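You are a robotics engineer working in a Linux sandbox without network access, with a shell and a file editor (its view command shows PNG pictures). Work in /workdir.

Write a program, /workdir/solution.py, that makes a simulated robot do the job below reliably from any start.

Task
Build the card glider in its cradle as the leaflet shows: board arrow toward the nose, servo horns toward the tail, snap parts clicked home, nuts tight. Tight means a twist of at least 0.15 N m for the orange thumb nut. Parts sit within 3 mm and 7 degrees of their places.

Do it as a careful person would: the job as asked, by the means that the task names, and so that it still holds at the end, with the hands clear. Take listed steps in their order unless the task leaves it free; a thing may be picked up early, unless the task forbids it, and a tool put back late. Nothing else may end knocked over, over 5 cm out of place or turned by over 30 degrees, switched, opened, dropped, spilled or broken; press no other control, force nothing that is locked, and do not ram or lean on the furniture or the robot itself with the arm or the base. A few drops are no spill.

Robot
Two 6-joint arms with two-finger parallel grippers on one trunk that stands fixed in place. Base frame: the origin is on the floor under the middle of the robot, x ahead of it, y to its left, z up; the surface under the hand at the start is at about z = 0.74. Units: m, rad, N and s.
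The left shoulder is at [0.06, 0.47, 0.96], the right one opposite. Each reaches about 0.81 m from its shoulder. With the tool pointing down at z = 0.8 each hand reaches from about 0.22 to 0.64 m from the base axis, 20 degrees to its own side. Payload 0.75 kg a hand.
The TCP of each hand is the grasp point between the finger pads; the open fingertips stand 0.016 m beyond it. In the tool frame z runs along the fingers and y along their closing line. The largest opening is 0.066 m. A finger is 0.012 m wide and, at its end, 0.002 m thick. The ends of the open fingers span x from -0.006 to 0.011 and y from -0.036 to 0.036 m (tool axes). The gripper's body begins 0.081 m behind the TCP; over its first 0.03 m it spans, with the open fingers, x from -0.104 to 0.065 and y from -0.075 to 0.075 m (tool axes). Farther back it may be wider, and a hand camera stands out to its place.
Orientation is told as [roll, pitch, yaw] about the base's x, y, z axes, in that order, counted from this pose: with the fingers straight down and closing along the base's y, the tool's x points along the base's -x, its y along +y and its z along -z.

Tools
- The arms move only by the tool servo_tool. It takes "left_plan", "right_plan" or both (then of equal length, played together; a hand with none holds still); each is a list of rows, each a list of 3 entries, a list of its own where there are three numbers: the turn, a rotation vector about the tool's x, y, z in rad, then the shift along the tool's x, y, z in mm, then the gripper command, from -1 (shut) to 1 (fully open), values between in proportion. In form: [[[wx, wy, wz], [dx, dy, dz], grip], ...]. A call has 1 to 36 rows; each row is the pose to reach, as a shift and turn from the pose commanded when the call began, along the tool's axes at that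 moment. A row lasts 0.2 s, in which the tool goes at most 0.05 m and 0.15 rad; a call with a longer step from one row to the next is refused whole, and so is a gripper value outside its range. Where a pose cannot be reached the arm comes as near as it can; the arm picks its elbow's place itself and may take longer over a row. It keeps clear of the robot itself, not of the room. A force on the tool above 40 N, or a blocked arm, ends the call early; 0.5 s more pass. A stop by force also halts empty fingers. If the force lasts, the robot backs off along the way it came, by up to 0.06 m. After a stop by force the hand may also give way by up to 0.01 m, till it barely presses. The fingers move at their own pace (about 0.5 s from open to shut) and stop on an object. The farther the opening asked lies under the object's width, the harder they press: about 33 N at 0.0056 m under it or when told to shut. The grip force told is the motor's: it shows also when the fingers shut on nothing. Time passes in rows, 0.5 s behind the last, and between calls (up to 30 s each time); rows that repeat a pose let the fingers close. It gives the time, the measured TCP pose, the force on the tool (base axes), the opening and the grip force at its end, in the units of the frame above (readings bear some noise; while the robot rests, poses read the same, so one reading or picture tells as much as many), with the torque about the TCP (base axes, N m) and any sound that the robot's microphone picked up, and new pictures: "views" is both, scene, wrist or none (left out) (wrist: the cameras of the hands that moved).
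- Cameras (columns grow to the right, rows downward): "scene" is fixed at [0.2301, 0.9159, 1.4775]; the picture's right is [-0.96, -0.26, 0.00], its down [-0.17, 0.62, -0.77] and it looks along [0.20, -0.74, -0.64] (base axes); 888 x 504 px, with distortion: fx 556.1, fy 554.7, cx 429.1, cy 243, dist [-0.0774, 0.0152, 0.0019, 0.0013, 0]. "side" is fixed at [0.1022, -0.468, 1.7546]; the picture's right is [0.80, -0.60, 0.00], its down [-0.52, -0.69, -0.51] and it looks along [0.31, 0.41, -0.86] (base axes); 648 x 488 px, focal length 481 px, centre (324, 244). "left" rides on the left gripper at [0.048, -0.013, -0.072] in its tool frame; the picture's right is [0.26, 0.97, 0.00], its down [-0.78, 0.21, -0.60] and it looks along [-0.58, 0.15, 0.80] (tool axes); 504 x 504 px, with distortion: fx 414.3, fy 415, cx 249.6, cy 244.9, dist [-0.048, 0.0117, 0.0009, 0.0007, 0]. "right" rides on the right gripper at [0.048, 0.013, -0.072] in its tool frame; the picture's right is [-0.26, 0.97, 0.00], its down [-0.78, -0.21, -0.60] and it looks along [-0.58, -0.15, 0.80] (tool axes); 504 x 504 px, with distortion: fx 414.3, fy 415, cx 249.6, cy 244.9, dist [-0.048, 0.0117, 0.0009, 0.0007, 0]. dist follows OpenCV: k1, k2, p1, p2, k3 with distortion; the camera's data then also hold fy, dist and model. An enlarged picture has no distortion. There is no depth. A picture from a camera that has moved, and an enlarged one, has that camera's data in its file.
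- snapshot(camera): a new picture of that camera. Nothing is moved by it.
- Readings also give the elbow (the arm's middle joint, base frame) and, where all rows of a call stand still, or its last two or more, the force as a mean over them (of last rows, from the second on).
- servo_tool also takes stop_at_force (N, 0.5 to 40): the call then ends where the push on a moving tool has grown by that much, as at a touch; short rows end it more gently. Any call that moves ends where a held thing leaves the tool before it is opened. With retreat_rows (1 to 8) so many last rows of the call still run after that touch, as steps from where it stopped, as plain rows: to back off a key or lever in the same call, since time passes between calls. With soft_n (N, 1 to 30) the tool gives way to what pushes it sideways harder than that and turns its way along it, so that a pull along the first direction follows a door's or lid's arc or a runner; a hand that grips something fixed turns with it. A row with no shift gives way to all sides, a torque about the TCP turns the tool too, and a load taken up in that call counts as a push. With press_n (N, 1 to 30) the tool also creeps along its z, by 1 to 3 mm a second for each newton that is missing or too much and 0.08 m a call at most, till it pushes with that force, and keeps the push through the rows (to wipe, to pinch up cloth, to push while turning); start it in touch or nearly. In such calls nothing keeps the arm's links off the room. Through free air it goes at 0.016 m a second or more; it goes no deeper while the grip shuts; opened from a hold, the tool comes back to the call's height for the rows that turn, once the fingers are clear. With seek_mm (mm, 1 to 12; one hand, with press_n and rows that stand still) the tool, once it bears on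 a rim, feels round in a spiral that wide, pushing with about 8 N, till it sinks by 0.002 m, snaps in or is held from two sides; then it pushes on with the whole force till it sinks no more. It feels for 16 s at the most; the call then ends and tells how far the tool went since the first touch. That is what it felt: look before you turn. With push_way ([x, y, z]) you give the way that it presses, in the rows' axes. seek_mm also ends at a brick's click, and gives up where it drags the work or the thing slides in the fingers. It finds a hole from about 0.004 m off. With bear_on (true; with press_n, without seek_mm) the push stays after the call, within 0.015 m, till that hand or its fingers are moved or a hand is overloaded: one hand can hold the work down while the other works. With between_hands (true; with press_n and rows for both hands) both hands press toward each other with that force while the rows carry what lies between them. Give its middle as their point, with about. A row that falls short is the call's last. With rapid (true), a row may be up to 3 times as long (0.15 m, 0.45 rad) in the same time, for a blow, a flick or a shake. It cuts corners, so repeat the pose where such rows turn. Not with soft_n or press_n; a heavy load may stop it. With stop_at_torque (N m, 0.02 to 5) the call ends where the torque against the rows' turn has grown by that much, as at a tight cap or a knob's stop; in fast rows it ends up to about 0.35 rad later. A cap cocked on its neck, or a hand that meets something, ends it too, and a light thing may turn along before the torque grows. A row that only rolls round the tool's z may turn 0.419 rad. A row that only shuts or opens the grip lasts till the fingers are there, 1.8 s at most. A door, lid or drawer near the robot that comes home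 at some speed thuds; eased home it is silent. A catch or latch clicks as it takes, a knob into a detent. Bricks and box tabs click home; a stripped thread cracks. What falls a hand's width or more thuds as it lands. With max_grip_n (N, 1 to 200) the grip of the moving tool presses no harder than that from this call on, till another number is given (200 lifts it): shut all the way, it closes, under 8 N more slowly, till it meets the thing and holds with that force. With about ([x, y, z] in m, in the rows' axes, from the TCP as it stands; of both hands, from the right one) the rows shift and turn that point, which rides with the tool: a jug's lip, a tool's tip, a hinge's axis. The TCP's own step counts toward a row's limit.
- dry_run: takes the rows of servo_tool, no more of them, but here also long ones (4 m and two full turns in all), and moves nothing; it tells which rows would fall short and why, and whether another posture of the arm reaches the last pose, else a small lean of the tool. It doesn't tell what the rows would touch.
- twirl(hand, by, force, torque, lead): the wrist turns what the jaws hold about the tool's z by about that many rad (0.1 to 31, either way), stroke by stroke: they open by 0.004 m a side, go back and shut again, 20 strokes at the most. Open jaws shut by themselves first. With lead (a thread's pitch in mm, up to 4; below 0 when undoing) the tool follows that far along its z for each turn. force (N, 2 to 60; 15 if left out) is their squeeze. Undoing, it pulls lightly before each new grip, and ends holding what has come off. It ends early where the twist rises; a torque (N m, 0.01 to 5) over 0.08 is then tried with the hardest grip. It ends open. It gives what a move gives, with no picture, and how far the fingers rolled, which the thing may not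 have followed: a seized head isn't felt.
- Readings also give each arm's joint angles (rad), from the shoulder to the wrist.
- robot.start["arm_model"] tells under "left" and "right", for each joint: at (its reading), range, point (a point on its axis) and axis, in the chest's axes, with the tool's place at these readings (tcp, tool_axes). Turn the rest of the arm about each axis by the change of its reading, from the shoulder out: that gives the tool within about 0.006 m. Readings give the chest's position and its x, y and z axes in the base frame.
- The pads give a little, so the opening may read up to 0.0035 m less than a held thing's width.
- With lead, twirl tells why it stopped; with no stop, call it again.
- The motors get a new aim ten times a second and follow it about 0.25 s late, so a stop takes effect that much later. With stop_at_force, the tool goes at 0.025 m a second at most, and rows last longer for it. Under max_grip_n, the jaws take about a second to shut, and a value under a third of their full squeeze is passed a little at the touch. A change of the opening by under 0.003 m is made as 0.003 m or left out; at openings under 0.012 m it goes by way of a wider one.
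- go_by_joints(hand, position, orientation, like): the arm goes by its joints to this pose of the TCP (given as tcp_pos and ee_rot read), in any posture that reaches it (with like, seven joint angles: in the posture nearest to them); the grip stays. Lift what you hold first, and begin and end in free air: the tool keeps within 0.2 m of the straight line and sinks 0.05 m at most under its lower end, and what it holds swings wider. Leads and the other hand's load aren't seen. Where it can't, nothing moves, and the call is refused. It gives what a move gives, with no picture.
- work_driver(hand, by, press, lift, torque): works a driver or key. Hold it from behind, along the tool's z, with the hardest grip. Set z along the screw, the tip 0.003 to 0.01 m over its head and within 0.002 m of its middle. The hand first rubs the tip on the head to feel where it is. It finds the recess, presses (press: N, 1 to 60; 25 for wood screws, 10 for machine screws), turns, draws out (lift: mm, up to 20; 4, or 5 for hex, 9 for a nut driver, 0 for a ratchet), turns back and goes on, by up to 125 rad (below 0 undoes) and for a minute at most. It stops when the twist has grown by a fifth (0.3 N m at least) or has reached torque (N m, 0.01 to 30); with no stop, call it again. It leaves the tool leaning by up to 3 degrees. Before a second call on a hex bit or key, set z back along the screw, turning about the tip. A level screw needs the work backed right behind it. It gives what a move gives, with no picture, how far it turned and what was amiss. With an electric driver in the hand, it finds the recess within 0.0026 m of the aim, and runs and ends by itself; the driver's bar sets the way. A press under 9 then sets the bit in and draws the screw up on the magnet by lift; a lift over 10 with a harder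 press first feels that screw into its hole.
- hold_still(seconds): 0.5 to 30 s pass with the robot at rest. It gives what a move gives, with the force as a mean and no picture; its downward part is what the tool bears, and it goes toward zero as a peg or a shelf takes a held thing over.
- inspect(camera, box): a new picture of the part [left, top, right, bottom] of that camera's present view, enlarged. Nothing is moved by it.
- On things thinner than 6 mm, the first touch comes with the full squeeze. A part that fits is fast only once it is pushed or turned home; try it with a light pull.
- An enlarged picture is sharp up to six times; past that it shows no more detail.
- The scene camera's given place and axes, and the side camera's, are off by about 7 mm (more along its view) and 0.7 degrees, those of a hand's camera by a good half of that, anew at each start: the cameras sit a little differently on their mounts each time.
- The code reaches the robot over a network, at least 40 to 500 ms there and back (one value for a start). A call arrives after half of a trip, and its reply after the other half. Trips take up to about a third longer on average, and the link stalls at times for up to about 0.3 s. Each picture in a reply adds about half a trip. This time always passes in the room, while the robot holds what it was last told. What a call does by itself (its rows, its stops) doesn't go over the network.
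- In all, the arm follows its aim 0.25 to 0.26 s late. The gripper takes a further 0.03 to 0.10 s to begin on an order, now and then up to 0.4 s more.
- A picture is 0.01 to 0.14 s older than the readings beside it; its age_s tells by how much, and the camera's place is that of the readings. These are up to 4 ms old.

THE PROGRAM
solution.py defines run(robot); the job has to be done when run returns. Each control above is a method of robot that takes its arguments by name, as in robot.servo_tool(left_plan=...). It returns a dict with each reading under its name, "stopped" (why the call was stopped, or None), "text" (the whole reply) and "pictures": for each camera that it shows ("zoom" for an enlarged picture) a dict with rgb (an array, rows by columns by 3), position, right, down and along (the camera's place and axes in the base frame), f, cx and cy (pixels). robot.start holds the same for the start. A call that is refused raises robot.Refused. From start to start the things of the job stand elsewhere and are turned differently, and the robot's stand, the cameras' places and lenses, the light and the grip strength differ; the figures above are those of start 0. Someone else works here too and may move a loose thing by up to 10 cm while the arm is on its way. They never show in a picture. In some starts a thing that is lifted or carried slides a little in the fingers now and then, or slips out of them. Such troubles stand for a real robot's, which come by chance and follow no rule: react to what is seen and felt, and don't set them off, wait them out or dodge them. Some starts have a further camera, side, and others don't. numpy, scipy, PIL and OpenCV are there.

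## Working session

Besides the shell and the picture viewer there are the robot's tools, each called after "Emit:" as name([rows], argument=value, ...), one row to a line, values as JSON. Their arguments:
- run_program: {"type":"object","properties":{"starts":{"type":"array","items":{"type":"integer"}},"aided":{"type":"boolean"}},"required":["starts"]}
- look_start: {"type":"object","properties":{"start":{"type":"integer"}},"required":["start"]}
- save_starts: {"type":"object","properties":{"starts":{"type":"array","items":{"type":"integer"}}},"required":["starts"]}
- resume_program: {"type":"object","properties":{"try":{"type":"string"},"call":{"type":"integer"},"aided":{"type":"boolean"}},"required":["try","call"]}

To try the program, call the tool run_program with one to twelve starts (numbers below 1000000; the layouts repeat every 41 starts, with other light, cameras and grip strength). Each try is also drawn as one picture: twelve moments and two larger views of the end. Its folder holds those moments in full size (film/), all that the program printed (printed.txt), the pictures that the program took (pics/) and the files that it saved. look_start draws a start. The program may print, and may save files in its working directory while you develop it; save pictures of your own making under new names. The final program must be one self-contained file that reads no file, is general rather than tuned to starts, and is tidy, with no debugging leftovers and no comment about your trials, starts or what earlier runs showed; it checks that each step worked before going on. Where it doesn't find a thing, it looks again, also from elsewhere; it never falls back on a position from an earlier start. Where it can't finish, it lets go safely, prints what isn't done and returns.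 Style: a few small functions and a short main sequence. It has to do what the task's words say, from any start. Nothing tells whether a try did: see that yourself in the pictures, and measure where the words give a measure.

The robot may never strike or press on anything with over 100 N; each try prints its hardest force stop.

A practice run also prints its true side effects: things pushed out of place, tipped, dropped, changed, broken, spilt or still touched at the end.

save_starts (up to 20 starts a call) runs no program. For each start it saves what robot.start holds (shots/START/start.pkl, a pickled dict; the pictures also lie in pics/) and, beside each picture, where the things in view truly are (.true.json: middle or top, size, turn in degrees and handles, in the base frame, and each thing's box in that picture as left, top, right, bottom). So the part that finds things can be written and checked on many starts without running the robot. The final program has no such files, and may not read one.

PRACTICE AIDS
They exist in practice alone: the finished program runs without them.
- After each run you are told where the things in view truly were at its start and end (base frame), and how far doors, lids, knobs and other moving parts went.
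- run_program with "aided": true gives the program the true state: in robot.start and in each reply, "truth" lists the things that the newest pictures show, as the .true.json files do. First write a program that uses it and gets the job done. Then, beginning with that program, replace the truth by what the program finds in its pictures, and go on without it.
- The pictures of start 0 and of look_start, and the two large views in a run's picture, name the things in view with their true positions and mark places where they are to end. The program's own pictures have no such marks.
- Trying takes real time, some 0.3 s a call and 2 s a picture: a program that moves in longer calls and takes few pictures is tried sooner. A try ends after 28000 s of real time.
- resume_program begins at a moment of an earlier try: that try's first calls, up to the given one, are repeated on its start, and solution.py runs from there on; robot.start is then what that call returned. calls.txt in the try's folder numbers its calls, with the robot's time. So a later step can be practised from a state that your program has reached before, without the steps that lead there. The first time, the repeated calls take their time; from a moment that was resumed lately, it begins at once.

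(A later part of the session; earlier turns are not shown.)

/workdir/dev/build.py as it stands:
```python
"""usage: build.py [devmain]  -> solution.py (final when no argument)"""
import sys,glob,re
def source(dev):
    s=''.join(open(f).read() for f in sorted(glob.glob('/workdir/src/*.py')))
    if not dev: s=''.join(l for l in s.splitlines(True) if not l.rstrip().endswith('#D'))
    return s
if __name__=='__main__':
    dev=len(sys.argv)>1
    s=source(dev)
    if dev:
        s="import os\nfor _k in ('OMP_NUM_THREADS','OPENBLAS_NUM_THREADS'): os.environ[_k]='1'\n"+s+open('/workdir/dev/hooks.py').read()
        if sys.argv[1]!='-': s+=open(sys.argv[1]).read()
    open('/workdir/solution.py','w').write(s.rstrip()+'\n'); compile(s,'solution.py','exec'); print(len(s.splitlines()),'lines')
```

```bash
cd /workdir; cat src/08_plan.py
```

```text
# ---------------------------------------------------------------- choosing how to take a part

# The middle between the pads, the axis along which they close, the width there, how far the fingertips reach
# beyond the middle, and whether the hold suits fitting.
WING_HOLDS = [((0, 0, 6), 'x', 60, 3.5, True), ((0, 0, 7.5), 'y', 28, 3, False)]
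HOLDS = {
    'board': [((0, 0, 6.5), 'x', 40, 3.5, True), *[((0, y, 6.5), 'x', 40, 3.5, False) for y in (17, -17)],
              *[((x, 0, 7), 'y', 48, 3.5, False) for x in (17.5, -17.5)]],
    'receiver': [((0, 0, 13.5), 'x', 20, 5, True), ((0, 0, 13.5), 'y', 34, 5, True),
                 *[((0, y, 15), 'x', 20, 3.5, False) for y in (12, -12)]],
    'battery': [((0, 0, 14), 'x', 30, 5, True), ((0, 0, 14), 'y', 60, 5, True),
                *[((0, y, 14), 'x', 30, 5, False) for y in (18, -18)]],
    'boom': [((66, 0, 13), 'y', 28, 5, True), *[((x, 0, 13), 'y', 28, 5, False) for x in (20, -35)],
             *[((x, 0, 11), 'z', 22, 7, False) for x in (11.5, -33, 55)], ((-59.5, 0, 33), 'x', 32, 4, False)],
    'servo': [((2, 0, 25), 'y', 13, 3.5, True), ((2, 0, 15), 'y', 13, 4, False), ((0, 0, 20), 'x', 38, 4, False)],
    'tailplane': [((0, 0, 7.5), 'y', 22, 3, True), ((0, 0, 6), 'x', 44, 3.5, True)],
    'fin': [((0, 0, 8), 'y', 18, 4, True), ((0, 0, 7.5), 'x', 44, 4, True), *[((0, y, 7), 'z', 14, 2.5, False) for y in (6, -6)]],
    'left wing': WING_HOLDS, 'right wing': WING_HOLDS,
    'nut': [((0, 0, 12), 'y', 24, 4, True)],
    'hatch': [((0, 0, 15), 'y', 12, 5, True), ((0, 0, 15), 'x', 44, 5, True)],
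    'nose': [((-16, 0, 12), 'y', 56, 5, True), ((0, 0, 8), 'x', 59, 4.5, False)]}
CLOSING = {'x': spin(z=np.pi / 2), 'y': np.eye(4), 'z': spin(x=np.pi / 2)}
STAND_OFF, COST_OF_A_CARRY = 70, 7
# A hand may also come at a part turned or tilted by these angles; the fingers square the part up as they shut.
SKEWS = np.array(list(itertools.product((0, 12, -12, 24, -24), (0, 13, -13)))) * DEG
SKEW_COSTS = SKEWS.any(1) + ((SKEWS / (0.25, 0.2)) ** 2).sum(1)


class Grasp:
    """A way to hold a part: `tool` is the tool's pose in the part's frame, `skewed` are its poses for the SKEWS."""

    def __init__(self, hold, flip, lean):
        middle, axis, self.width, depth, self.fits = hold
        face = np.pi / 2 * np.round(lean / (91 * DEG))
        hand = spin(y=lean - face) @ spin(z=flip) @ DOWN @ shift(z=depth - 3 * abs(np.sin(2 * lean))) @ inv(TIP)
        self.skewed = shift(*middle) @ CLOSING[axis] @ spin(y=face) @ [spin(z=yaw) @ spin(x=tilt) for yaw, tilt in SKEWS] @ hand
        self.tool, self.spans = self.skewed[0], self.width / np.cos(SKEWS[:, 0]) + abs(np.tan(SKEWS)) @ (22, 10)


@lru_cache(None)
def grasps(kind):
    return list(itertools.starmap(Grasp, itertools.product(HOLDS[kind], (0, np.pi), np.arange(-180, 180, 7.5) * DEG)))


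def twins(kind, where):
    """The poses that a part cannot be told apart in."""
    count = SYMMETRY.get(kind, 1)
    return [where @ spin(z=2 * np.pi * i / count) for i in range(count)]


def efforts(arm, tools):
    """The price of each tool pose, from the arm's strain and the lean; the fingers have to close about level."""
    prices, lean = np.full(len(tools), np.inf, np.float32), np.arccos(np.clip(-tools[:, 2, 2], -1, 1)) / DEG
    fair = (lean < 62) & (abs(tools[:, 2, 1]) < 0.27)
    prices[fair] = arm.strain(tools[fair]) + (lean[fair] / 35) ** 2 + (tools[fair, 2, 1] / 0.3) ** 2
    return prices


def squint(arm, tools, target):
    """The price of having a target off the middle of the hand camera's view."""
    cameras = tools @ arm.mount()
    return 3 * (1 - (unit(target - cameras[:, :3, 3]) * cameras[:, :3, 2]).sum(1))


def crowding(room):
    return np.where(room < -1.5, np.inf, 1.5 * (1 - np.minimum(room, 1)) ** 2)


class Relief:
    """A coarse map of how high things stand on the table, for a first guess at the hand's room."""

    def __init__(self, things):
        heights = np.full((128, 160), TABLE_Z, np.float32)
        for shape, where in things:
            points = carry(where, shape.points)
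            np.maximum.at(heights, self.cells(points), points[:, 2])
        self.heights = cv2.dilate(heights, np.ones((3, 3)))

    @staticmethod
    def cells(points):
        return np.clip(points[..., 0] // 10, 0, 127).astype(int), np.clip(points[..., 1] // 10 + 80, 0, 159).astype(int)

    def room(self, tools):
        points = tools[:, :3, :3] @ HAND_BODY.outline[::3].T + tools[:, :3, 3:]
        margins = 0.8 + 0.07 * (TIP[2, 3] - HAND_BODY.corners[:, 2])
        over_table = (tools[:, 2, :3] @ HAND_BODY.corners.T + tools[:, 2, 3:] - TABLE_Z - margins).min(1)
        return np.minimum(over_table, (points[:, 2] - self.heights[self.cells(points.swapaxes(1, 2))]).min(1) - 8)


class Station:
    """A hand on a part where it takes the part up (with a `skew` number), stands it on the table or seats it."""

    def __init__(self, things, arm, grasp, where, price=0.0, skew=None, seating=False):
        self.things, self.arm, self.grasp, self.where, self.tool = things, arm, grasp, where, where @ grasp.skewed[skew or 0]
        self.above = shift(z=45) @ self.tool if seating else self.tool @ shift(z=-STAND_OFF)
        room, self.opening, needed = -np.inf, WIDEST, 1.0 if skew is None else 2.5
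        for side in (needed + 0.6, 4.5, 7) if arm.strain(self.above) < np.inf else ():
            opening = min(grasp.spans[skew or 0] + 2 * side, WIDEST)
            wider = min(self.room(opening), (opening - grasp.spans[skew or 0]) / 2 - needed, 1)
            if wider < max(room, -1.5):
                break
            room, self.opening = wider, opening
        self.cost = price + crowding(room)

    def room(self, opening):
        room = np.inf
        for share in (0, 0.2, 0.5):
            if room > -1.5:
                room = min(room, hand_room(self.things, pose(share * (self.above - self.tool)[:3, 3]) @ self.tool, opening))
        return room


def best_taking(things, arm, grasp, where, prices):
    """The cheapest station for taking a part up with a grasp, given the prices of its skews."""
    best = None
    for skew in np.argsort(prices):
        if best is None or prices[skew] < best.cost:
            station = Station(things, arm, grasp, where, prices[skew], skew)
            best = station if best is None or station.cost < best.cost else best
    return best


def free_spots(things, part):
    """Poses on free table, at places that lie well apart: upright, resting as now, and about to fall upright."""
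    places = np.array(list(itertools.product(range(250, 620, 20), range(-480, 640, 20), [TABLE_Z + 5])))
    room, chosen, spots = clearance(things, places), [], []
    for place in places[np.argsort(-room, kind='stable')[:(room > 28).sum()]]:
        if all(norm(place - other) > 70 for other in chosen):
            chosen.append(place)
    rests = [np.eye(4)]
    if part.where[2, 2] < 0.8:
        rest = max(rests_of(part.kind), key=lambda rest: rest[2, :3] @ part.where[2, :3])
        rests += [rest, spin(*7.5 * DEG * unit(np.cross(rest[2, :3], (0, 0, 1))))]
    for rest, yaw in itertools.product(rests, range(0, 360 // SYMMETRY.get(part.kind, 1), 30)):
        where = lying(part.shape, (0, 0), yaw * DEG, rest)
        points = carry(where, part.shape.outline)[None] + np.array(chosen)[:, None] * (1, 1, 0)
        room = np.minimum(clearance(things, points.reshape(-1, 3)).reshape(len(chosen), -1), points[..., 0] - 200).min(1)
        spots += [shift(*place[:2]) @ where for place in np.array(chosen)[room > 18]]
    return spots


def best_route(costs, starts, ends):
    """The cheapest series of (taking, pose, hand) from a start to an end, given costs[taking, pose, hand]."""
    to_go, layers = np.where(ends, 0, np.inf).astype(np.float32), []
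    while len(layers) < 4 and COST_OF_A_CARRY * (len(layers) + 1) < min([np.inf] + [total.min() for total, _, _ in layers]):
        leaving = costs[0] + to_go[:, None]
        taking = costs[1] + (leaving.min(0) + COST_OF_A_CARRY)
        to_go = taking.min(1)
        layers.append((to_go[:starts], leaving, taking))
    carries = np.argmin([total.min() for total, _, _ in layers]) + 1
    at, route = layers[carries - 1][0].argmin(), []
    for _, leaving, taking in layers[:carries][::-1] if layers[carries - 1][0][at] < np.inf else ():
        hand = taking[at].argmin()
        route.append((1, at, hand))
        at = leaving[:, hand].argmin()
        route.append((0, at, hand))
    return route


def plan(bench, part, seats=(), spots=(), in_view=None):
    """The stations at which a part is in turn taken and let go on its way to one of the seats, if need be by way
    of spots on the table; without seats, to one of the spots. Empty if there is no way."""
    things, starts, every = bench.things(but=part), twins(part.kind, part.where), grasps(part.kind)
    poses, roles = [*starts, *seats, *spots], np.repeat(['start', 'seat', 'spot'], [len(starts), len(seats), len(spots)])
    hands, skewed = list(itertools.product(bench.arms, every)), np.array([grasp.skewed for grasp in every])
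    by_skew = [np.hstack([efforts(arm, where @ skewed.reshape(-1, 4, 4)) for arm in bench.arms]).reshape(len(hands), -1)
               + SKEW_COSTS for where in starts]
    prices = np.array([*np.min(by_skew, 2), *(np.hstack([efforts(arm, where @ skewed[:, 0]) for arm in bench.arms])
                                              for where in poses[len(starts):])])
    for i in np.flatnonzero(roles == 'seat'):
        prices[i] = 2 * prices[i] + np.hstack([squint(arm, poses[i] @ skewed[:, 0], in_view) for arm in bench.arms])
        prices[i, [not grasp.fits for _, grasp in hands]] = np.inf
    useful = np.flatnonzero((prices < np.inf).sum(0) > 1)
    costs, relief, known = np.array([prices[:, useful]] * 2, np.float32), Relief(things), {}
    costs[0, roles == 'start'], costs[1, roles == 'seat'] = np.inf, np.inf
    for i in np.flatnonzero(roles == 'spot'):
        possible = costs[0, i] < np.inf
        costs[:, i, possible] += crowding(relief.room(poses[i] @ skewed[useful[possible] % len(every), 0]))
    while len(useful):
        route = best_route(costs, len(starts), roles == ('seat' if seats else 'spot'))
        if all(key in known for key in route):
            log('plan', part.kind, costs.shape, len(known)) if DEV.get('verbose') else None  #D
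            return [known[key] for key in route]
        for key in set(route) - set(known):
            i, hand = key[1], useful[key[2]]
            known[key] = (best_taking(things, *hands[hand], poses[i], by_skew[i][hand]) if roles[i] == 'start' else
                          Station(things, *hands[hand], poses[i], prices[i, hand], 0 if key[0] else None, roles[i] == 'seat'))
            costs[key] = known[key].cost
    return []


def total_cost(stations):
    return sum(station.cost + COST_OF_A_CARRY / 2 for station in stations) or np.inf


def plan_to_seat(bench, part, seat, in_view):
    """Goes straight to the seat where that is easy, else by way of the table."""
    direct = plan(bench, part, twins(part.kind, seat), (), in_view)
    if total_cost(direct) < 2 * COST_OF_A_CARRY + 2:
        return direct
    return plan(bench, part, twins(part.kind, seat), free_spots(bench.things(but=part), part), in_view)
```

```bash
cd /workdir; cat src/09_work.py src/10_nut.py src/11_main.py
```

```text
# ---------------------------------------------------------------- taking parts up and putting them down


def sight_again(bench, picture, part, reach, guesses):
    """The best sighting of a loose part near these guessed poses."""
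    others = bench.around(picture, but=part)
    clear = picture.clear & (~picture.covered(others[1:], 2) | picture.covered([(part.shape, part.where)], 2))
    found = max((best_part(picture, part.kind, [guess], others, clear, reach) for guess in guesses), key=lambda part: part.score)
    log('again', part.kind, found.score, gap(part.where, found.where))  #D
    show(picture, [(part.shape, found.where)], others, part.kind)  #D
    return found


def renew(bench, part, found, least):
    """Takes over a new sighting of a loose part, or forgets the part if that is too poor."""
    if found.score < least:
        bench.loose.remove(part)
        raise Trouble(f'the {part.kind} is not where it was')
    part.where = found.where
    return found.score


def inspect(bench, part):
    """Looks at a loose part from near by: which way round it lies, whether it leans, and what lies beside it."""
    picture = view(bench, nearest_arm(bench, part.middle), part.middle, 170 + part.shape.radius, high=10)
    if clearance([(CRADLE, bench.cradle)], part.middle[None])[0] < 60:
        sight_cradle(bench, picture)
    heading = np.arctan2(part.where[1, 0], part.where[0, 0])
    guesses = [lying(part.shape, part.middle, heading + half, rest) for rest in rests_of(part.kind) for half in (0, np.pi)]
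    part.score = renew(bench, part, sight_again(bench, picture, part, 20, [part.where, *guesses]), 0.42)
    flat, leaning = (Fit(picture, part.shape, part.where, level_doubt(part.shape, part.where, 3, degrees),
                         bench.around(picture, but=part), (20, 8, 4)) for degrees in (1, 6))
    log('leaning', flat.score, leaning.score, gap(part.where, leaning.where), 'truth', truth_error(part, DEV['truth'] or []))  #D
    if leaning.score > flat.score + 0.05:
        part.where = leaning.where
    for other in bench.loose:
        if other is not part and norm(other.middle - part.middle) < other.shape.radius + 90:
            found = sight_again(bench, picture, other, 8, [other.where])
            other.where = found.where if found.score > 0.6 else other.where


def sight_held(bench, picture):
    """Measures how the held part sits in the fingers; it may have slid in them."""
    arm, others = picture.arm, bench.around(picture, but=picture.arm.held)
    frame = inv(arm.in_hand) @ TIP
    firm, slid = (Fit(picture, arm.held.shape, picture.tool @ arm.in_hand, doubt(mm, degrees, frame), others, spans)
                  for mm, degrees, spans in [((1, 0.7, 1), 0.7, (16, 8, 4)), ((4, 0.7, 4), (1, 6, 1), (40, 16, 8, 4))])
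    fit = slid if slid.score > firm.score + 0.05 else firm
    log('held', arm.held.kind, firm.score, slid.score, fit.count, gap(frame, inv(fit.where) @ picture.tool @ TIP))  #D
    show(picture, [(arm.held.shape, fit.where)], others, 'held')  #D
    if fit.score < 0.3:
        raise Trouble(f'the {arm.held.kind} sits badly in the fingers')
    arm.in_hand = inv(picture.tool) @ fit.where


def close_in(arm, goal):
    """Moves the last bit along the fingers to a grasp, keeping to the line."""
    for back in (14, 0):
        arm.follow(arm.line(goal @ shift(z=-back)), 0.3)
        for _ in range(4):
            miss = apart(goal @ shift(z=-back), arm.tool, TIP[:3, 3])
            log('   close', miss, DEV['last'][arm.side + '_force'])  #D
            if norm(miss[:2]) < 1.0 and (back or miss[2] < 1.5 or arm.lift > 7):
                break
            arm.trim(goal @ shift(z=-back), TIP[:3, 3], 0 if back else np.clip(miss[2] - 0.5, 0, 3))


def take(bench, part, station):
    """Picks a loose part up, looking at it twice more on the way."""
    arm, grasp, reach = station.arm, station.grasp, inv(part.where) @ station.tool
    arm.grip = WIDEST
    travel(bench, arm, station.above)
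    score = renew(bench, part, sight_again(bench, arm.look(), part, 12, [part.where]), 0.33)
    arm.grip = station.opening
    arm.follow(arm.line(part.where @ reach @ shift(z=-28)), 0.5)
    renew(bench, part, sight_again(bench, arm.look(), part, 4, [part.where]), 0.6 * score)
    close_in(arm, part.where @ reach)
    miss = gap(part.where @ reach, arm.tool)
    arm.set_grip(0, max_grip_n=200)
    log('shut', arm.opening, grasp.width, miss)  #D
    if not -4.5 < arm.opening - grasp.width < 1.5:
        let_go(arm, station.opening)
        raise Trouble(f'the fingers missed the {part.kind}')
    arm.held, arm.held_width, arm.grasp = part, arm.opening, grasp
    arm.in_hand = inv(grasp.tool @ nudge(miss * (1, 0, 1, 0, 1, 0)))
    bench.loose.remove(part)
    arm.follow(arm.line(shift(z=35) @ arm.tool), 0.4)
    sight_held(bench, arm.look())


def let_go(arm, opening, away=(0, 0, 45)):
    arm.held = None
    arm.set_grip(opening)
    arm.follow(arm.line(pose(away) @ arm.tool), 0.4)
    arm.grip = WIDEST


def set_down(bench, station):
    """Stands the held part on the table."""
    arm, part = station.arm, station.arm.held
    goal = station.where @ inv(arm.in_hand)
    travel(bench, arm, shift(z=30) @ goal)
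    arm.follow(arm.line(shift(z=4) @ goal), 0.4)
    for _ in range(14):
        height = apart(goal, arm.tool, TIP[:3, 3])[2]
        log('   down', apart(goal, arm.tool, TIP[:3, 3]), DEV['last'][arm.side + '_force'])  #D
        if arm.lift > 7 and height < 4 or height < -4:
            break
        arm.trim(goal, TIP[:3, 3], 2)
    arm.relax()
    part.where = shift(*apart(goal, arm.tool, TIP[:3, 3])[:2]) @ station.where
    bench.loose.append(part)
    let_go(arm, station.opening, (station.above - station.tool)[:3, 3])


def put_away(bench, arm):
    """Stands the held part on the handiest free spot."""
    things = bench.things()
    spots = np.array(free_spots(things, arm.held))
    tools = spots @ inv(arm.in_hand)
    prices = efforts(arm, tools) + crowding(Relief(things).room(tools)) + norm(tools[:, :3, 3] - arm.tool[:3, 3], axis=1) / 200
    stations = [Station(things, arm, arm.grasp, spots[i], prices[i]) for i in np.argsort(prices)[:12]]
    set_down(bench, min(stations, key=lambda station: station.cost))


# ---------------------------------------------------------------- fitting parts

# The leaflet's order: what goes where, in the frame of the fuselage or of the boom.
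STEPS = [
    ('board', 'fuselage', (-4, 0, 33)), ('receiver', 'fuselage', (-54, 0, 24.5)), ('battery', 'fuselage', (48, 0, 24.5)),
    ('boom', 'fuselage', (-170.5, 0, 29)), ('servo', 'fuselage', (-45, 57, 32.2)), ('servo', 'fuselage', (-45, -57, 32.2)),
    ('servo', 'boom', (33.5, 0, 3)), ('servo', 'boom', (-10.5, 0, 3)),
    ('tailplane', 'boom', (-59.5, 0, 22)), ('fin', 'boom', (-59.5, 0, 32)),
    ('left wing', 'fuselage', (18, 58, 43)), ('right wing', 'fuselage', (18, -58, 43)),
    ('nut', 'fuselage', (33, 58, 53)), ('nut', 'fuselage', (33, -58, 53)),
    ('hatch', 'fuselage', (0, 0, 48)), ('nose', 'fuselage', (115, 0, 29))]
# For each kind: how far above its seat it meets it, at which x of its own, whether it snaps in, and by how much
# it keeps off the fuselage's wall (along x) on its way down.
JOINS = {
    'board': (7.3, 0, True, 0), 'receiver': (6.5, 0, False, 0), 'battery': (6.5, 0, False, 0),
    'boom': (14.3, 69.5, True, -3), 'servo': (19, 0, False, 0), 'tailplane': (22, 0, False, 0), 'fin': (12, 0, True, 0),
    'left wing': (22.3, 15, False, 0), 'right wing': (22.3, 15, False, 0), 'nut': (12.3, 0, False, 0),
    'hatch': (5, 0, True, 0), 'nose': (14.3, -14, True, 3)}
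NUT_TRAVEL = 7.0


def base_pose(bench, base):
    return bench.cradle @ next((part.where for part in bench.fitted if part.kind == base), np.eye(4))


def sight_base(bench, picture, base):
    """The pose of the fuselage or the boom as this picture has it."""
    cradle = sight_cradle(bench, picture)
    cradle = bench.cradle if cradle is None else cradle
    if base == 'fuselage':
        return cradle
    boom = next(part for part in bench.fitted if part.kind == 'boom')
    others = bench.around(picture, but=boom)
    fit = Fit(picture, boom.shape, cradle @ boom.where, doubt(1.5, 0.7), others, (20, 8, 4))
    log('boom', fit.score, fit.count, gap(cradle @ boom.where, fit.where))  #D
    show(picture, [(boom.shape, fit.where)], others, 'boom')  #D
    return fit.where if fit.score > 0.4 else cradle @ boom.where


def sight_seat(bench, arm, base, seat):
    """Where the seat is, from a picture that also tells how the part is held."""
    picture = arm.look()
    target = sight_base(bench, picture, base) @ seat
    sight_held(bench, picture)
    log('OFF', gap(target, picture.tool @ arm.in_hand))  #D
    return target


def lower(arm, goal, point, entry, floor):
    """Lowers the held part to `floor` mm above its seat, feeling about where it bears; gives the height reached."""
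    touches, free = 0, 5.2
    for _ in range(50):
        off = apart(goal, arm.tool, point)
        log('   lower', off, 'lead %.0f' % (1000 * (arm.aim - arm.joints)[1]), DEV['last'][arm.side + '_force'])  #D
        if off[2] > entry + 2:
            free = np.clip(arm.lift, free, 7.5)
        bearing, inside = arm.lift > free + 1.3, off[2] < entry - 2.5
        touches += bearing
        if off[2] < floor + 1.2 or touches > 12 or (bearing and inside and off[2] < floor + 3):
            break
        if bearing and touches % 3 == 0:
            log('   wiggle')  #D
            arm.wiggle(0.001 * touches + 0.002)
        elif bearing:
            arm.trim(goal, point, -1.5 * (arm.lift > free + 3.3))
        elif inside:
            arm.trim(goal, point, np.clip(off[2] - floor, 1.5, 4))
        else:
            steady = norm(off[:2]) < max(0.8, (off[2] - entry - 1) / 2) or off[2] < entry + 1
            arm.trim(goal, point, steady * np.clip((off[2] - entry) / 2, 1.5, 4))
    return off[2]


def snap_home(arm, point):
    """Pushes the part down, harder and harder until it clicks; tells whether it did."""
    for force in (5, 10, 15, 20, 24, 27, 30):
        if arm.snapped or arm.press(point, force)['stopped']:
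            break
        log('   push', force, carry(arm.tool, point), DEV['last'][arm.side + '_force'])  #D
    arm.relax()
    return arm.snapped


def put_in(bench, station, base):
    """Brings the held part to its seat, puts it in and lets go; gives its pose on its base."""
    arm, part, seat = station.arm, station.arm.held, inv(base_pose(bench, base)) @ station.where
    (entry, mate, snaps, aside), floor = JOINS[part.kind], NUT_TRAVEL * (part.kind == 'nut')
    travel(bench, arm, shift(z=entry + 25) @ station.where @ shift(x=aside) @ inv(arm.in_hand))
    for _ in range(3):
        target = sight_seat(bench, arm, base, seat)
        arm.follow(arm.line(target @ shift(aside, 0, entry + 6) @ inv(arm.in_hand)), 0.4)
        target, arm.snapped = sight_seat(bench, arm, base, seat), False
        point = carry(arm.in_hand, (mate, 0, 0))
        checkpoint(bench, 'lined up')  #D
        height = lower(arm, target @ inv(arm.in_hand), point, entry, floor)
        log('HEIGHT', part.kind, height)  #D
        if height < entry - 2 and snap_home(arm, point) if snaps else height < max(floor + 3, entry - 8):
            arm.relax()
            sight_seat(bench, arm, base, seat)  #D
            let_go(arm, station.opening)
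            return seat
        sight_seat(bench, arm, base, seat)  #D
        arm.follow(arm.line(target @ shift(0, 0, entry + 4) @ inv(arm.in_hand)), 0.3)
    raise Trouble(f'the {part.kind} does not go into its seat')


def check_seated(bench, arm, part, base, seat):
    """Looks whether a part that was let go lies in its seat; if not, it counts as loose again."""
    picture = arm.look()
    target, others = sight_base(bench, picture, base) @ seat, bench.around(picture)
    part.where = inv(bench.cradle) @ base_pose(bench, base) @ seat
    resting = target @ shift(z=NUT_TRAVEL * (part.kind == 'nut'))
    home, off = (Fit(picture, part.shape, resting @ shift(z=rise), doubt((0.7, 0.7, mm), degrees), others, spans)
                 for rise, mm, degrees, spans in [(0, 0.7, 1.5, (10, 5)), (6, 6, 4, (40, 16, 8, 5))])
    miss = gap(resting, off.where)
    log('FINAL', part.kind, home.score, off.score, gap(resting, home.where), miss)  #D
    show(picture, [(part.shape, home.where)], others, 'final')  #D
    if not JOINS[part.kind][2] and off.score > home.score + 0.08 and (miss[2] > 2.5 or norm(miss[3:]) > 5 * DEG):
        part.where = off.where
        bench.loose.append(part)
        raise Trouble(f'the {part.kind} is not down in its seat')
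    bench.fitted.append(part)


# ---------------------------------------------------------------- tightening a nut

NUT_POINT = np.array([0, 0, 10.0])
SEATED_TWIST, TIGHT_TWIST = 0.16, 0.33


def nut_stroke(bench, nut, things):
    """The arm and its tool poses for the easiest stroke; a hand that has to lean swings round the nut's axis."""
    options = []
    for arm, lean, flip in itertools.product(bench.arms, (0, 10, 15, 20, 25, 30, 35, 40), (0, np.pi)):
        grasp = shift(z=14) @ spin(y=lean * DEG) @ spin(z=flip) @ DOWN @ pose(-NUT_POINT)
        tools = np.array([nut @ spin(z=-7.5 * DEG * i) @ grasp for i in range(73)])
        strain, roll = arm.strain(tools), arm.joints_for(tools)[:, 5]
        for span in (slice(first, first + (13 if lean else 25)) for first in range(48)):
            if strain[span].max() < np.inf and np.ptp(roll[span]) < 4:
                options.append((strain[span].max() + lean / 8 + abs(roll[span].mean()) / 10, arm, tools[span]))
    for _, arm, tools in sorted(options, key=lambda option: option[0]):
        if min(hand_room(things, tool, 42) for tool in tools[::3]) > 0:
            return arm, tools
    raise Trouble('no hand can turn the nut')


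def twist(arm):
    """The twist (N m) that the hand exerts, from its torque reading and from how far its last joint is held back."""
    return (STIFFNESS[5] * (arm.aim - arm.joints)[5] / 1000 - arm.torque @ arm.tool[:3, 2]) / 2


class Leg:
    """A piece of a stroke that is done over and over, and learns how far ahead each joint has to aim."""

    def __init__(self, arm, tools):
        self.arm, self.end, self.path = arm, tools[-1], arm.joints_for(tools)
        last_step = self.path[-1] - self.path[-3]
        self.lead = np.where(abs(last_step) > 0.002, -LAG[(last_step > 0).astype(int), range(6)], arm.aim - arm.joints)

    def go(self, skip=0):
        """Does the piece; gives how far the hand ended from the nut's axis."""
        self.arm.glide(self.path[1 + skip:] + self.lead)
        miss = apart(self.end, self.arm.tool, NUT_POINT)
        log('   leg', miss, 'twist', twist(self.arm), DEV['last'][self.arm.side + '_force'], DEV['last'][self.arm.side + '_ft_torque'])  #D
        if norm(miss[:3] * (1, 1, 0.6)) > 1 and twist(self.arm) < SEATED_TWIST:
            self.lead[:5] += 0.6 * (self.path[-1] - self.arm.joints)[:5]
        return norm(miss[:2])


def pull_tight(arm, leg):
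    """Turns on in small steps; tells whether the twist got high enough."""
    for start, end in zip(leg.path, leg.path[1:]):
        for joints in np.linspace(start, end, 4)[1:]:
            arm.move(joints + leg.lead, 1.0, 2)
            log('   tight', twist(arm), apart(leg.end, arm.tool, NUT_POINT), DEV['last'][arm.side + '_ft_torque'], arm.opening)  #D
            if twist(arm) > TIGHT_TWIST:
                return True
    return False


def tighten(bench, part):
    """Runs a nut down its stud, stroke by stroke, and pulls it tight."""
    things, nut = bench.things(but=part), bench.cradle @ part.where
    arm, tools = nut_stroke(bench, nut, things)
    log('stroke', arm.side, len(tools), np.arccos(-tools[0, 2, 2]) / DEG, arm.joints_for(tools[0]), arm.joints_for(tools[-1]))  #D
    arm.set_grip(WIDEST)
    travel(bench, arm, shift(z=35) @ tools[0])
    picture = arm.look()
    fit = Fit(picture, part.shape, nut @ shift(z=4), doubt((2.5, 2.5, 4), 0.5), bench.around(picture, but=part), (30, 12, 5))
    log('nut', fit.score, gap(nut, fit.where))  #D
    show(picture, [(part.shape, fit.where)], bench.around(picture, but=part), 'nut')  #D
    if fit.score < 0.5:
        raise Trouble('the nut is not on its stud')
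    tools = shift(*(fit.where - nut)[:2, 3]) @ tools
    arm.grip = 42
    arm.follow(arm.line(tools[0]), 0.3)
    legs, back = [Leg(arm, tools[i:i + 7]) for i in range(0, len(tools) - 1, 6)], Leg(arm, tools[::-1])
    for leg in [*legs, back] * (1 if len(legs) > 2 else 3):
        leg.go()
    seated = False
    for _ in range(80 // len(legs)):
        arm.set_grip(0, max_grip_n=25 if seated else 12)
        if abs(arm.opening - 22.5) > 3:
            raise Trouble('the fingers missed the nut')
        if seated and pull_tight(arm, legs[0]):
            return let_go(arm, 42)
        for done, leg in enumerate(legs[:1] if seated else legs, 1):
            seated = (not seated and leg.go() > 4) or twist(arm) > SEATED_TWIST
            if seated:
                break
        arm.set_grip(42)
        back.go(6 * (len(legs) - done))
    raise Trouble('the nut does not get tight')


# ---------------------------------------------------------------- the job


def search(bench, sides, enough):
    """Looks over the whole table, from one side after another, until enough() holds."""
    for side, arm in itertools.product(sides, bench.arms):
        if not enough():
            survey(bench, arm, side)


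def recover(bench):
    """After a mishap: lifts the working hand clear, puts down what it holds and looks around for what is lost."""
    for arm in bench.arms:
        if arm.parked:
            continue
        place = np.r_[arm.tool[:2, 3], TABLE_Z]
        if arm.tool[2, 3] < TABLE_Z + 110:
            arm.grip = arm.grip if arm.held else max(arm.grip, min(arm.opening + 10, WIDEST))
            arm.follow(arm.line(shift(z=40) @ arm.tool), 0.4)
        if arm.held:
            put_away(bench, arm)
        arm.grip = WIDEST
        for side in (0, 60, -60):
            if bench.missing():
                sight_parts(bench, view(bench, arm, place, 330, side))


def persist(bench, tries, action, *arguments):
    """Does an action, and starts it over after each mishap."""
    for left in reversed(range(tries)):
        try:
            if left < tries - 1:
                recover(bench)
            return action(bench, *arguments)
        except (Trouble, bench.robot.Refused) as trouble:
            log('TROUBLE', trouble)  #D
            checkpoint(bench, 'trouble')  #D
            if not left:
                raise Trouble(str(trouble)) from trouble


def choose(bench, kind, seat, in_view):
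    """A loose part of this kind, freshly looked at, and its stations on the way to the seat."""
    def candidates():
        return [part for part in bench.loose if part.kind == kind]

    search(bench, (0, 50, -50), candidates)
    parts = candidates()
    if len(parts) > 1:
        parts.sort(key=lambda part: total_cost(plan(bench, part, twins(kind, seat), (), in_view)))
    for part in parts:
        inspect(bench, part)
        stations = plan_to_seat(bench, part, seat, in_view)
        log('PLAN', kind, *['| %s w%d o%d c%.1f lean %.0f at %s' % (s.arm.side, s.grasp.width, s.opening, s.cost, np.arccos(-s.tool[2, 2]) / DEG, s.where[:2, 3].round()) for s in stations])  #D
        if stations:
            return part, stations
    raise Trouble(f'no {kind} is within reach')


def fit(bench, kind, base, place):
    """One step of the leaflet: brings a part to its seat, if need be by way of the table."""
    for _ in range(5):
        frame = base_pose(bench, base)
        part, stations = choose(bench, kind, frame @ shift(*place), carry(frame, (0, 0, 20)))
        take(bench, part, stations[0])
        if len(stations) == 2:
            return check_seated(bench, stations[1].arm, part, base, put_in(bench, stations[1], base))
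        set_down(bench, stations[1])
        checkpoint(bench, 'set down')  #D
    raise Trouble(f'the {kind} cannot be brought to its seat')


def get_ready(bench):
    for arm in bench.arms:
        persist(bench, 2, calibrate, arm)
        persist(bench, 2, survey, arm)
    persist(bench, 2, search, (45, -45), lambda: not bench.missing())
    log('LOOSE', 'missing', bench.missing(), [(p.kind, truth_error(p, DEV['all'])) for p in bench.loose if truth_error(p, DEV['all']) is not None and abs(truth_error(p, DEV['all'])).max() > 8])  #D


def clear_hands(bench):
    for arm in bench.arms:
        if arm.held:
            put_away(bench, arm)
        park(bench, arm)


def run(robot):
    bench, left = Bench(robot), list(STEPS)
    try:
        get_ready(bench)
        while left:
            checkpoint(bench, left[0][0])  #D
            persist(bench, 5, fit, *left[0])
            if left[0][0] == 'nut':
                persist(bench, 3, tighten, bench.fitted[-1])
            left.pop(0)
    except Trouble as trouble:
        print(f'Stopped: {trouble}.')
    try:
        persist(bench, 3, clear_hands)
    except Trouble as trouble:
        print(f'The hands could not be cleared: {trouble}.')
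    print('Not done: ' + ', '.join(step[0] for step in left) if left else 'The glider is built.')
```

```bash
cd /workdir; python dev/build.py -; df -h /workdir | tail -1; du -sh runs; free -m
```

```text
1774 lines
/dev/vda        252G  2.8G   79G   4% /
1.1G	runs
               total        used        free      shared  buff/cache   available
Mem:            3984         335        3617          13         252        3649
Swap:              0           0           0
```

Emit:
run_program(starts=[0,1,2,3,4,5], aided=true)

```text
start 0: the program ran to its end; ended at 1737 s after 810 calls; force stops 0; side effects: none; picture: runs/023_start0/film.png
truly, at the start (base frame, m): glider battery middle [0.661, -0.182, 0.751], turned -75.0 degrees; glider receiver middle [0.31, 0.012, 0.75], turned -78.0 degrees; card tailplane middle [0.339, 0.427, 0.745], turned 78.0 degrees; glider servo middle [0.617, 0.332, 0.757], turned 27.0 degrees; glider servo middle [0.568, 0.009, 0.757], turned 29.0 degrees; glider servo middle [0.558, 0.081, 0.757], turned -82.0 degrees; glider servo middle [0.309, 0.245, 0.757], turned -95.0 degrees; left card wing middle [0.601, -0.358, 0.745], turned 123.0 degrees; right card wing middle [0.405, -0.202, 0.745], turned -172.0 degrees; glider control board middle [0.326, 0.106, 0.745], turned 105.0 degrees; glider tail boom middle [0.41, 0.332, 0.754], turned -2.0 degrees; card tail fin middle [0.489, 0.471, 0.746], turned 136.0 degrees; glider nose middle [0.567, -0.117, 0.752], turned -180.0 degrees; clear glider hatch middle [0.694, 0.473, 0.751], turned -42.0 degrees; orange thumb nut middle [0.305, -0.414, 0.749], turned 128.0 degrees; orange thumb nut middle [0.334, -0.345, 0.749], turned 118.0 degrees
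truly, at the end (base frame, m): glider battery middle [0.461, 0.012, 0.776], turned 90.0 degrees; glider receiver middle [0.46, 0.114, 0.775], turned -90.0 degrees; card tailplane middle [0.339, 0.427, 0.745], turned 78.0 degrees; glider servo middle [0.518, 0.105, 0.791], turned -90.0 degrees; glider servo middle [0.59, 0.015, 0.758], turned -9.0 degrees; glider servo middle [0.46, 0.198, 0.791], turned -90.0 degrees; glider servo middle [0.404, 0.105, 0.791], turned -90.0 degrees; left card wing middle [0.601, -0.358, 0.745], turned 123.0 degrees; right card wing middle [0.405, -0.202, 0.745], turned -172.0 degrees; glider control board middle [0.46, 0.064, 0.779], turned -89.0 degrees; glider tail boom middle [0.46, 0.23, 0.792], turned -90.0 degrees; card tail fin middle [0.489, 0.471, 0.746], turned 136.0 degrees; glider nose middle [0.568, -0.117, 0.752], turned -180.0 degrees; clear glider hatch middle [0.694, 0.473, 0.751], turned -42.0 degrees; orange thumb nut middle [0.305, -0.414, 0.749], turned 128.0 degrees; orange thumb nut middle [0.334, -0.345, 0.749], turned 118.0 degrees
Stopped: no servo is within reach.
Not done: servo, tailplane, fin, left wing, right wing, nut, nut, hatch, nose

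start 1: the program ran to its end; ended at 824 s after 371 calls; force stops 0; side effects: none; picture: runs/023_start1/film.png
truly, at the start (base frame, m): glider battery middle [0.281, -0.335, 0.751], turned 130.0 degrees; glider receiver middle [0.516, 0.069, 0.75], turned 1.0 degrees; card tailplane middle [0.378, 0.404, 0.745], turned -8.0 degrees; glider servo middle [0.432, 0.282, 0.757], turned 174.0 degrees; glider servo middle [0.302, 0.037, 0.757], turned 48.0 degrees; glider servo middle [0.295, -0.061, 0.757], turned -40.0 degrees; glider servo middle [0.305, 0.13, 0.757], turned 76.0 degrees; left card wing middle [0.477, -0.237, 0.745], turned -78.0 degrees; right card wing middle [0.271, -0.215, 0.745], turned 119.0 degrees; glider control board middle [0.636, 0.34, 0.745], turned -166.0 degrees; glider tail boom middle [0.482, 0.438, 0.762], turned -96.0 degrees; card tail fin middle [0.271, 0.31, 0.746], turned 25.0 degrees; glider nose middle [0.486, -0.4, 0.752], turned 133.0 degrees; clear glider hatch middle [0.592, 0.536, 0.751], turned -112.0 degrees; orange thumb nut middle [0.508, -0.095, 0.749], turned 176.0 degrees; orange thumb nut middle [0.621, -0.292, 0.749], turned -71.0 degrees
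truly, at the end (base frame, m): glider battery middle [0.411, -0.038, 0.776], turned -90.0 degrees; glider receiver middle [0.41, 0.063, 0.775], turned -90.0 degrees; card tailplane middle [0.378, 0.404, 0.745], turned -8.0 degrees; glider servo middle [0.432, 0.282, 0.757], turned 174.0 degrees; glider servo middle [0.354, 0.055, 0.791], turned -90.0 degrees; glider servo middle [0.411, 0.148, 0.791], turned -90.0 degrees; glider servo middle [0.467, 0.055, 0.791], turned -90.0 degrees; left card wing middle [0.477, -0.237, 0.745], turned -78.0 degrees; right card wing middle [0.271, -0.215, 0.745], turned 119.0 degrees; glider control board middle [0.41, 0.014, 0.779], turned -90.0 degrees; glider tail boom middle [0.411, 0.18, 0.792], turned -90.0 degrees; card tail fin middle [0.271, 0.31, 0.746], turned 25.0 degrees; glider nose middle [0.486, -0.4, 0.752], turned 133.0 degrees; clear glider hatch middle [0.592, 0.536, 0.751], turned -112.0 degrees; orange thumb nut middle [0.508, -0.095, 0.749], turned 176.0 degrees; orange thumb nut middle [0.621, -0.292, 0.749], turned -71.0 degrees
Stopped: no clear way for the left arm.
Not done: servo, tailplane, fin, left wing, right wing, nut, nut, hatch, nose

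start 2: the program ran to its end; ended at 1909 s after 1007 calls; force stops 0; side effects: none; picture: runs/023_start2/film.png
truly, at the start (base frame, m): glider battery middle [0.398, -0.39, 0.751], turned 166.0 degrees; glider receiver middle [0.485, 0.13, 0.75], turned -141.0 degrees; card tailplane middle [0.336, 0.382, 0.745], turned 167.0 degrees; glider servo middle [0.234, 0.334, 0.757], turned 17.0 degrees; glider servo middle [0.541, 0.207, 0.757], turned 13.0 degrees; glider servo middle [0.278, 0.189, 0.757], turned -92.0 degrees; glider servo middle [0.287, 0.031, 0.757], turned 70.0 degrees; left card wing middle [0.585, -0.255, 0.745], turned -84.0 degrees; right card wing middle [0.308, -0.22, 0.745], turned -42.0 degrees; glider control board middle [0.585, 0.073, 0.745], turned 81.0 degrees; glider tail boom middle [0.412, 0.35, 0.762], turned -90.0 degrees; card tail fin middle [0.334, 0.132, 0.75], turned 161.0 degrees; glider nose middle [0.499, -0.373, 0.752], turned -55.0 degrees; clear glider hatch middle [0.619, 0.437, 0.751], turned -138.0 degrees; orange thumb nut middle [0.272, -0.105, 0.749], turned -3.0 degrees; orange thumb nut middle [0.332, -0.352, 0.749], turned 28.0 degrees
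truly, at the end (base frame, m): glider battery middle [0.41, -0.088, 0.776], turned -90.0 degrees; glider receiver middle [0.41, 0.014, 0.775], turned 90.0 degrees; card tailplane middle [0.412, 0.194, 0.797], turned -91.0 degrees; glider servo middle [0.412, 0.142, 0.791], turned -90.0 degrees; glider servo middle [0.468, 0.005, 0.791], turned -90.0 degrees; glider servo middle [0.411, 0.098, 0.791], turned -90.0 degrees; glider servo middle [0.354, 0.006, 0.791], turned -90.0 degrees; left card wing middle [0.523, -0.055, 0.789], turned -91.0 degrees; right card wing middle [0.297, -0.054, 0.789], turned -90.0 degrees; glider control board middle [0.41, -0.036, 0.779], turned -90.0 degrees; glider tail boom middle [0.411, 0.131, 0.792], turned -90.0 degrees; card tail fin middle [0.412, 0.192, 0.838], turned -91.0 degrees; glider nose middle [0.409, -0.155, 0.782], turned -90.0 degrees; clear glider hatch middle [0.41, -0.04, 0.8], turned 90.0 degrees; orange thumb nut middle [0.352, -0.073, 0.803], turned -57.0 degrees; orange thumb nut middle [0.468, -0.073, 0.803], turned -169.0 degrees
The glider is built.

start 3: the program ran to its end; ended at 1477 s after 791 calls; force stops 1, the hardest at 40 N; side effects: none; picture: runs/023_start3/film.png
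truly, at the start (base frame, m): glider battery middle [0.625, -0.277, 0.751], turned 135.0 degrees; glider receiver middle [0.578, 0.198, 0.75], turned -148.0 degrees; card tailplane middle [0.351, 0.562, 0.745], turned 87.0 degrees; glider servo middle [0.34, 0.169, 0.757], turned 27.0 degrees; glider servo middle [0.341, 0.279, 0.757], turned -120.0 degrees; glider servo middle [0.58, 0.141, 0.757], turned 19.0 degrees; glider servo middle [0.366, 0.391, 0.757], turned -67.0 degrees; left card wing middle [0.563, -0.056, 0.745], turned -13.0 degrees; right card wing middle [0.423, -0.201, 0.745], turned -6.0 degrees; glider control board middle [0.549, 0.312, 0.745], turned -152.0 degrees; glider tail boom middle [0.524, 0.444, 0.754], turned 133.0 degrees; card tail fin middle [0.261, 0.382, 0.745], turned -71.0 degrees; glider nose middle [0.364, -0.393, 0.752], turned 158.0 degrees; clear glider hatch middle [0.682, 0.473, 0.751], turned -110.0 degrees; orange thumb nut middle [0.477, -0.342, 0.749], turned 85.0 degrees; orange thumb nut middle [0.547, -0.309, 0.749], turned 143.0 degrees
truly, at the end (base frame, m): glider battery middle [0.457, 0.01, 0.78], turned 93.0 degrees; glider receiver middle [0.452, 0.111, 0.779], turned 93.0 degrees; card tailplane middle [0.444, 0.291, 0.801], turned -87.0 degrees; glider servo middle [0.397, 0.101, 0.8], turned -87.0 degrees; glider servo middle [0.51, 0.107, 0.789], turned -87.0 degrees; glider servo middle [0.447, 0.24, 0.794], turned -87.0 degrees; glider servo middle [0.449, 0.196, 0.794], turned -87.0 degrees; left card wing middle [0.569, 0.05, 0.789], turned -87.0 degrees; right card wing middle [0.344, 0.038, 0.798], turned -87.0 degrees; glider control board middle [0.454, 0.062, 0.783], turned -87.0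 degrees; glider tail boom middle [0.447, 0.228, 0.796], turned -87.0 degrees; card tail fin middle [0.448, 0.29, 0.842], turned -86.0 degrees; glider nose middle [0.364, -0.393, 0.752], turned 158.0 degrees; clear glider hatch middle [0.682, 0.473, 0.751], turned -110.0 degrees; orange thumb nut middle [0.477, -0.342, 0.749], turned 85.0 degrees; orange thumb nut middle [0.521, 0.03, 0.809], turned 121.0 degrees
Stopped: the nut is not on its stud.
Not done: nut, nut, hatch, nose

start 4: the program ran to its end; ended at 916 s after 408 calls; force stops 0; side effects: gl boom on the floor; picture: runs/023_start4/film.png
truly, at the start (base frame, m): glider battery middle [0.324, -0.44, 0.751], turned -160.0 degrees; glider receiver middle [0.515, -0.287, 0.75], turned 6.0 degrees; card tailplane middle [0.334, 0.452, 0.745], turned 31.0 degrees; glider servo middle [0.305, 0.136, 0.757], turned 155.0 degrees; glider servo middle [0.287, 0.025, 0.757], turned 0.0 degrees; glider servo middle [0.617, 0.108, 0.757], turned 116.0 degrees; glider servo middle [0.403, 0.231, 0.757], turned -116.0 degrees; left card wing middle [0.589, -0.15, 0.745], turned 17.0 degrees; right card wing middle [0.351, -0.208, 0.745], turned 100.0 degrees; glider control board middle [0.604, 0.193, 0.745], turned 73.0 degrees; glider tail boom middle [0.472, 0.395, 0.754], turned -85.0 degrees; card tail fin middle [0.285, 0.213, 0.746], turned 84.0 degrees; glider nose middle [0.594, -0.359, 0.752], turned 38.0 degrees; clear glider hatch middle [0.637, 0.402, 0.751], turned 123.0 degrees; orange thumb nut middle [0.306, -0.097, 0.749], turned 113.0 degrees; orange thumb nut middle [0.341, -0.351, 0.749], turned -76.0 degrees
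truly, at the end (base frame, m): glider battery middle [0.46, -0.088, 0.776], turned 90.0 degrees; glider receiver middle [0.461, 0.014, 0.775], turned 90.0 degrees; card tailplane middle [0.334, 0.452, 0.745], turned 31.0 degrees; glider servo middle [0.305, 0.136, 0.757], turned 155.0 degrees; glider servo middle [0.287, 0.025, 0.757], turned 0.0 degrees; glider servo middle [0.617, 0.108, 0.757], turned 116.0 degrees; glider servo middle [0.403, 0.231, 0.757], turned -116.0 degrees; left card wing middle [0.589, -0.15, 0.745], turned 17.0 degrees; right card wing middle [0.351, -0.208, 0.745], turned 100.0 degrees; glider control board middle [0.46, -0.036, 0.779], turned -91.0 degrees; glider tail boom middle [0.613, 0.652, 0.014], turned -142.0 degrees; card tail fin middle [0.285, 0.213, 0.746], turned 84.0 degrees; glider nose middle [0.594, -0.359, 0.752], turned 38.0 degrees; clear glider hatch middle [0.637, 0.402, 0.751], turned 123.0 degrees; orange thumb nut middle [0.306, -0.097, 0.749], turned 113.0 degrees; orange thumb nut middle [0.341, -0.351, 0.749], turned -76.0 degrees
Stopped: the fingers missed the boom.
Not done: boom, servo, servo, servo, servo, tailplane, fin, left wing, right wing, nut, nut, hatch, nose

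start 5: the program ran to its end; ended at 2492 s after 1296 calls; force stops 0; side effects: none; picture: runs/023_start5/film.png
truly, at the start (base frame, m): glider battery middle [0.37, -0.38, 0.751], turned 178.0 degrees; glider receiver middle [0.228, -0.014, 0.75], turned -156.0 degrees; card tailplane middle [0.304, 0.482, 0.745], turned 104.0 degrees; glider servo middle [0.423, 0.289, 0.757], turned -124.0 degrees; glider servo middle [0.53, 0.039, 0.757], turned 148.0 degrees; glider servo middle [0.245, 0.376, 0.757], turned 105.0 degrees; glider servo middle [0.256, 0.297, 0.757], turned -47.0 degrees; left card wing middle [0.549, -0.192, 0.745], turned 47.0 degrees; right card wing middle [0.272, -0.12, 0.745], turned -110.0 degrees; glider control board middle [0.622, -0.055, 0.745], turned 95.0 degrees; glider tail boom middle [0.441, 0.414, 0.762], turned -93.0 degrees; card tail fin middle [0.352, 0.299, 0.746], turned 3.0 degrees; glider nose middle [0.474, -0.423, 0.752], turned -86.0 degrees; clear glider hatch middle [0.601, 0.384, 0.751], turned -141.0 degrees; orange thumb nut middle [0.28, -0.318, 0.749], turned 36.0 degrees; orange thumb nut middle [0.341, -0.228, 0.749], turned 161.0 degrees
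truly, at the end (base frame, m): glider battery middle [0.41, -0.038, 0.776], turned -90.0 degrees; glider receiver middle [0.411, 0.064, 0.775], turned -91.0 degrees; card tailplane middle [0.411, 0.244, 0.797], turned -90.0 degrees; glider servo middle [0.468, 0.056, 0.791], turned -90.0 degrees; glider servo middle [0.411, 0.192, 0.791], turned -91.0 degrees; glider servo middle [0.411, 0.148, 0.791], turned -90.0 degrees; glider servo middle [0.354, 0.057, 0.79], turned -90.0 degrees; left card wing middle [0.523, -0.004, 0.789], turned -89.0 degrees; right card wing middle [0.297, -0.004, 0.789], turned -90.0 degrees; glider control board middle [0.41, 0.014, 0.779], turned -90.0 degrees; glider tail boom middle [0.411, 0.181, 0.792], turned -90.0 degrees; card tail fin middle [0.411, 0.242, 0.838], turned -90.0 degrees; glider nose middle [0.474, -0.423, 0.752], turned -86.0 degrees; clear glider hatch middle [0.601, 0.384, 0.751], turned -141.0 degrees; orange thumb nut middle [0.391, -0.232, 0.751], turned -179.0 degrees; orange thumb nut middle [0.468, -0.023, 0.803], turned -63.0 degrees
Stopped: no nut is within reach.
Not done: nut, hatch, nose
```

```bash
cd /workdir; for s in 0 1 2 3 4 5; do echo "== $s"; grep -E "TROUBLE|Trace|LOOSE|Error" runs/023_start$s/log.txt | cut -c1-220; tail -1 runs/023_start$s/log.txt; done
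```

```text
== 0
  47 p020   137s LOOSE missing [] []
 139 p040   300s TROUBLE the battery slipped out of the fingers
 159 p046   362s TROUBLE the fingers missed the battery
 170 p050   389s TROUBLE the battery is not where it was
 510 p136  1091s TROUBLE no servo is within reach
 557 p158  1193s TROUBLE the servo is not where it was
 640 p197  1373s TROUBLE no servo is within reach
 724 p236  1555s TROUBLE no servo is within reach
 808 p275  1733s TROUBLE no servo is within reach
 810 p275  1737s CHECKPOINT end real 2454 cpu 433
== 1
  47 p020   150s LOOSE missing [] [('battery', array([7.49, 8.34, 1.86, 0.13, 0.15])), ('nut', array([ 3.9 , 10.5 ,  1.47,  3.88,  0.1 ])), ('left wing', array([6.64, 8.98, 0.75, 1.16, 0.47])), ('receiver', array([ 2.42,
  50 p021   158s TROUBLE no board is within reach
  53 p022   174s TROUBLE no board is within reach
 361 p083   792s TROUBLE no clear way for the left arm
 363 p084   798s TROUBLE no clear way for the left arm
 365 p085   804s TROUBLE no clear way for the left arm
 367 p086   810s TROUBLE no clear way for the left arm
 369 p087   816s TROUBLE no clear way for the left arm
 371 p087   824s CHECKPOINT end real 1190 cpu 192
== 2
  46 p020   139s LOOSE missing [] [('fin', array([ 7.96,  3.87, -3.45, -1.4 ,  9.09])), ('right wing', array([12.4 ,  4.62, -0.01,  0.27,  0.06])), ('board', array([ 9.83,  7.12, -0.31,  0.22,  0.78])), ('hatch', array([
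1007 p162  1909s CHECKPOINT end real 3086 cpu 273
== 3
  47 p020   138s LOOSE missing [] [('battery', array([ 5.6 , 14.24,  0.1 , -0.59,  0.48])), ('board', array([ 3.58, 10.96, -0.26,  0.6 ,  0.4 ])), ('servo', array([ 3.77, 10.25,  0.22, -0.14,  0.34])), ('receiver', array
 187 p048   396s TROUBLE the boom sits badly in the fingers
 216 p051   448s TROUBLE the fingers missed the boom
 234 p054   484s TROUBLE the fingers missed the boom
 685 p141  1286s TROUBLE the right wing is not where it was
 775 p159  1445s TROUBLE the left arm was stopped on its way
 784 p160  1462s TROUBLE the left arm was stopped on its way
 788 p161  1469s TROUBLE the nut is not on its stud
 791 p161  1477s CHECKPOINT end real 2025 cpu 259
== 4
  50 p022   156s LOOSE missing [] [('boom', array([ -5.06,   2.69,   3.35, 179.73,   0.28]))]
 235 p054   503s TROUBLE the boom slipped out of the fingers
 242 p057   520s TROUBLE the boom is not where it was
 325 p096   723s TROUBLE no boom is within reach
 329 p098   734s TROUBLE the boom is not where it was
 406 p128   912s TROUBLE the fingers missed the boom
 408 p128   916s CHECKPOINT end real 1250 cpu 249
== 5
  59 p026   169s LOOSE missing [] []
  72 p030   202s TROUBLE the board sits badly in the fingers
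 508 p113   963s TROUBLE no clear way for the left arm
 648 p130  1210s TROUBLE the fin does not go into its seat
1029 p171  1958s TROUBLE the nut sits badly in the fingers
1041 p172  1980s TROUBLE the nut is not where it was
1126 p211  2154s TROUBLE no nut is within reach
1210 p250  2320s TROUBLE no nut is within reach
1294 p289  2488s TROUBLE no nut is within reach
1296 p289  2492s CHECKPOINT end real 3996 cpu 390
```

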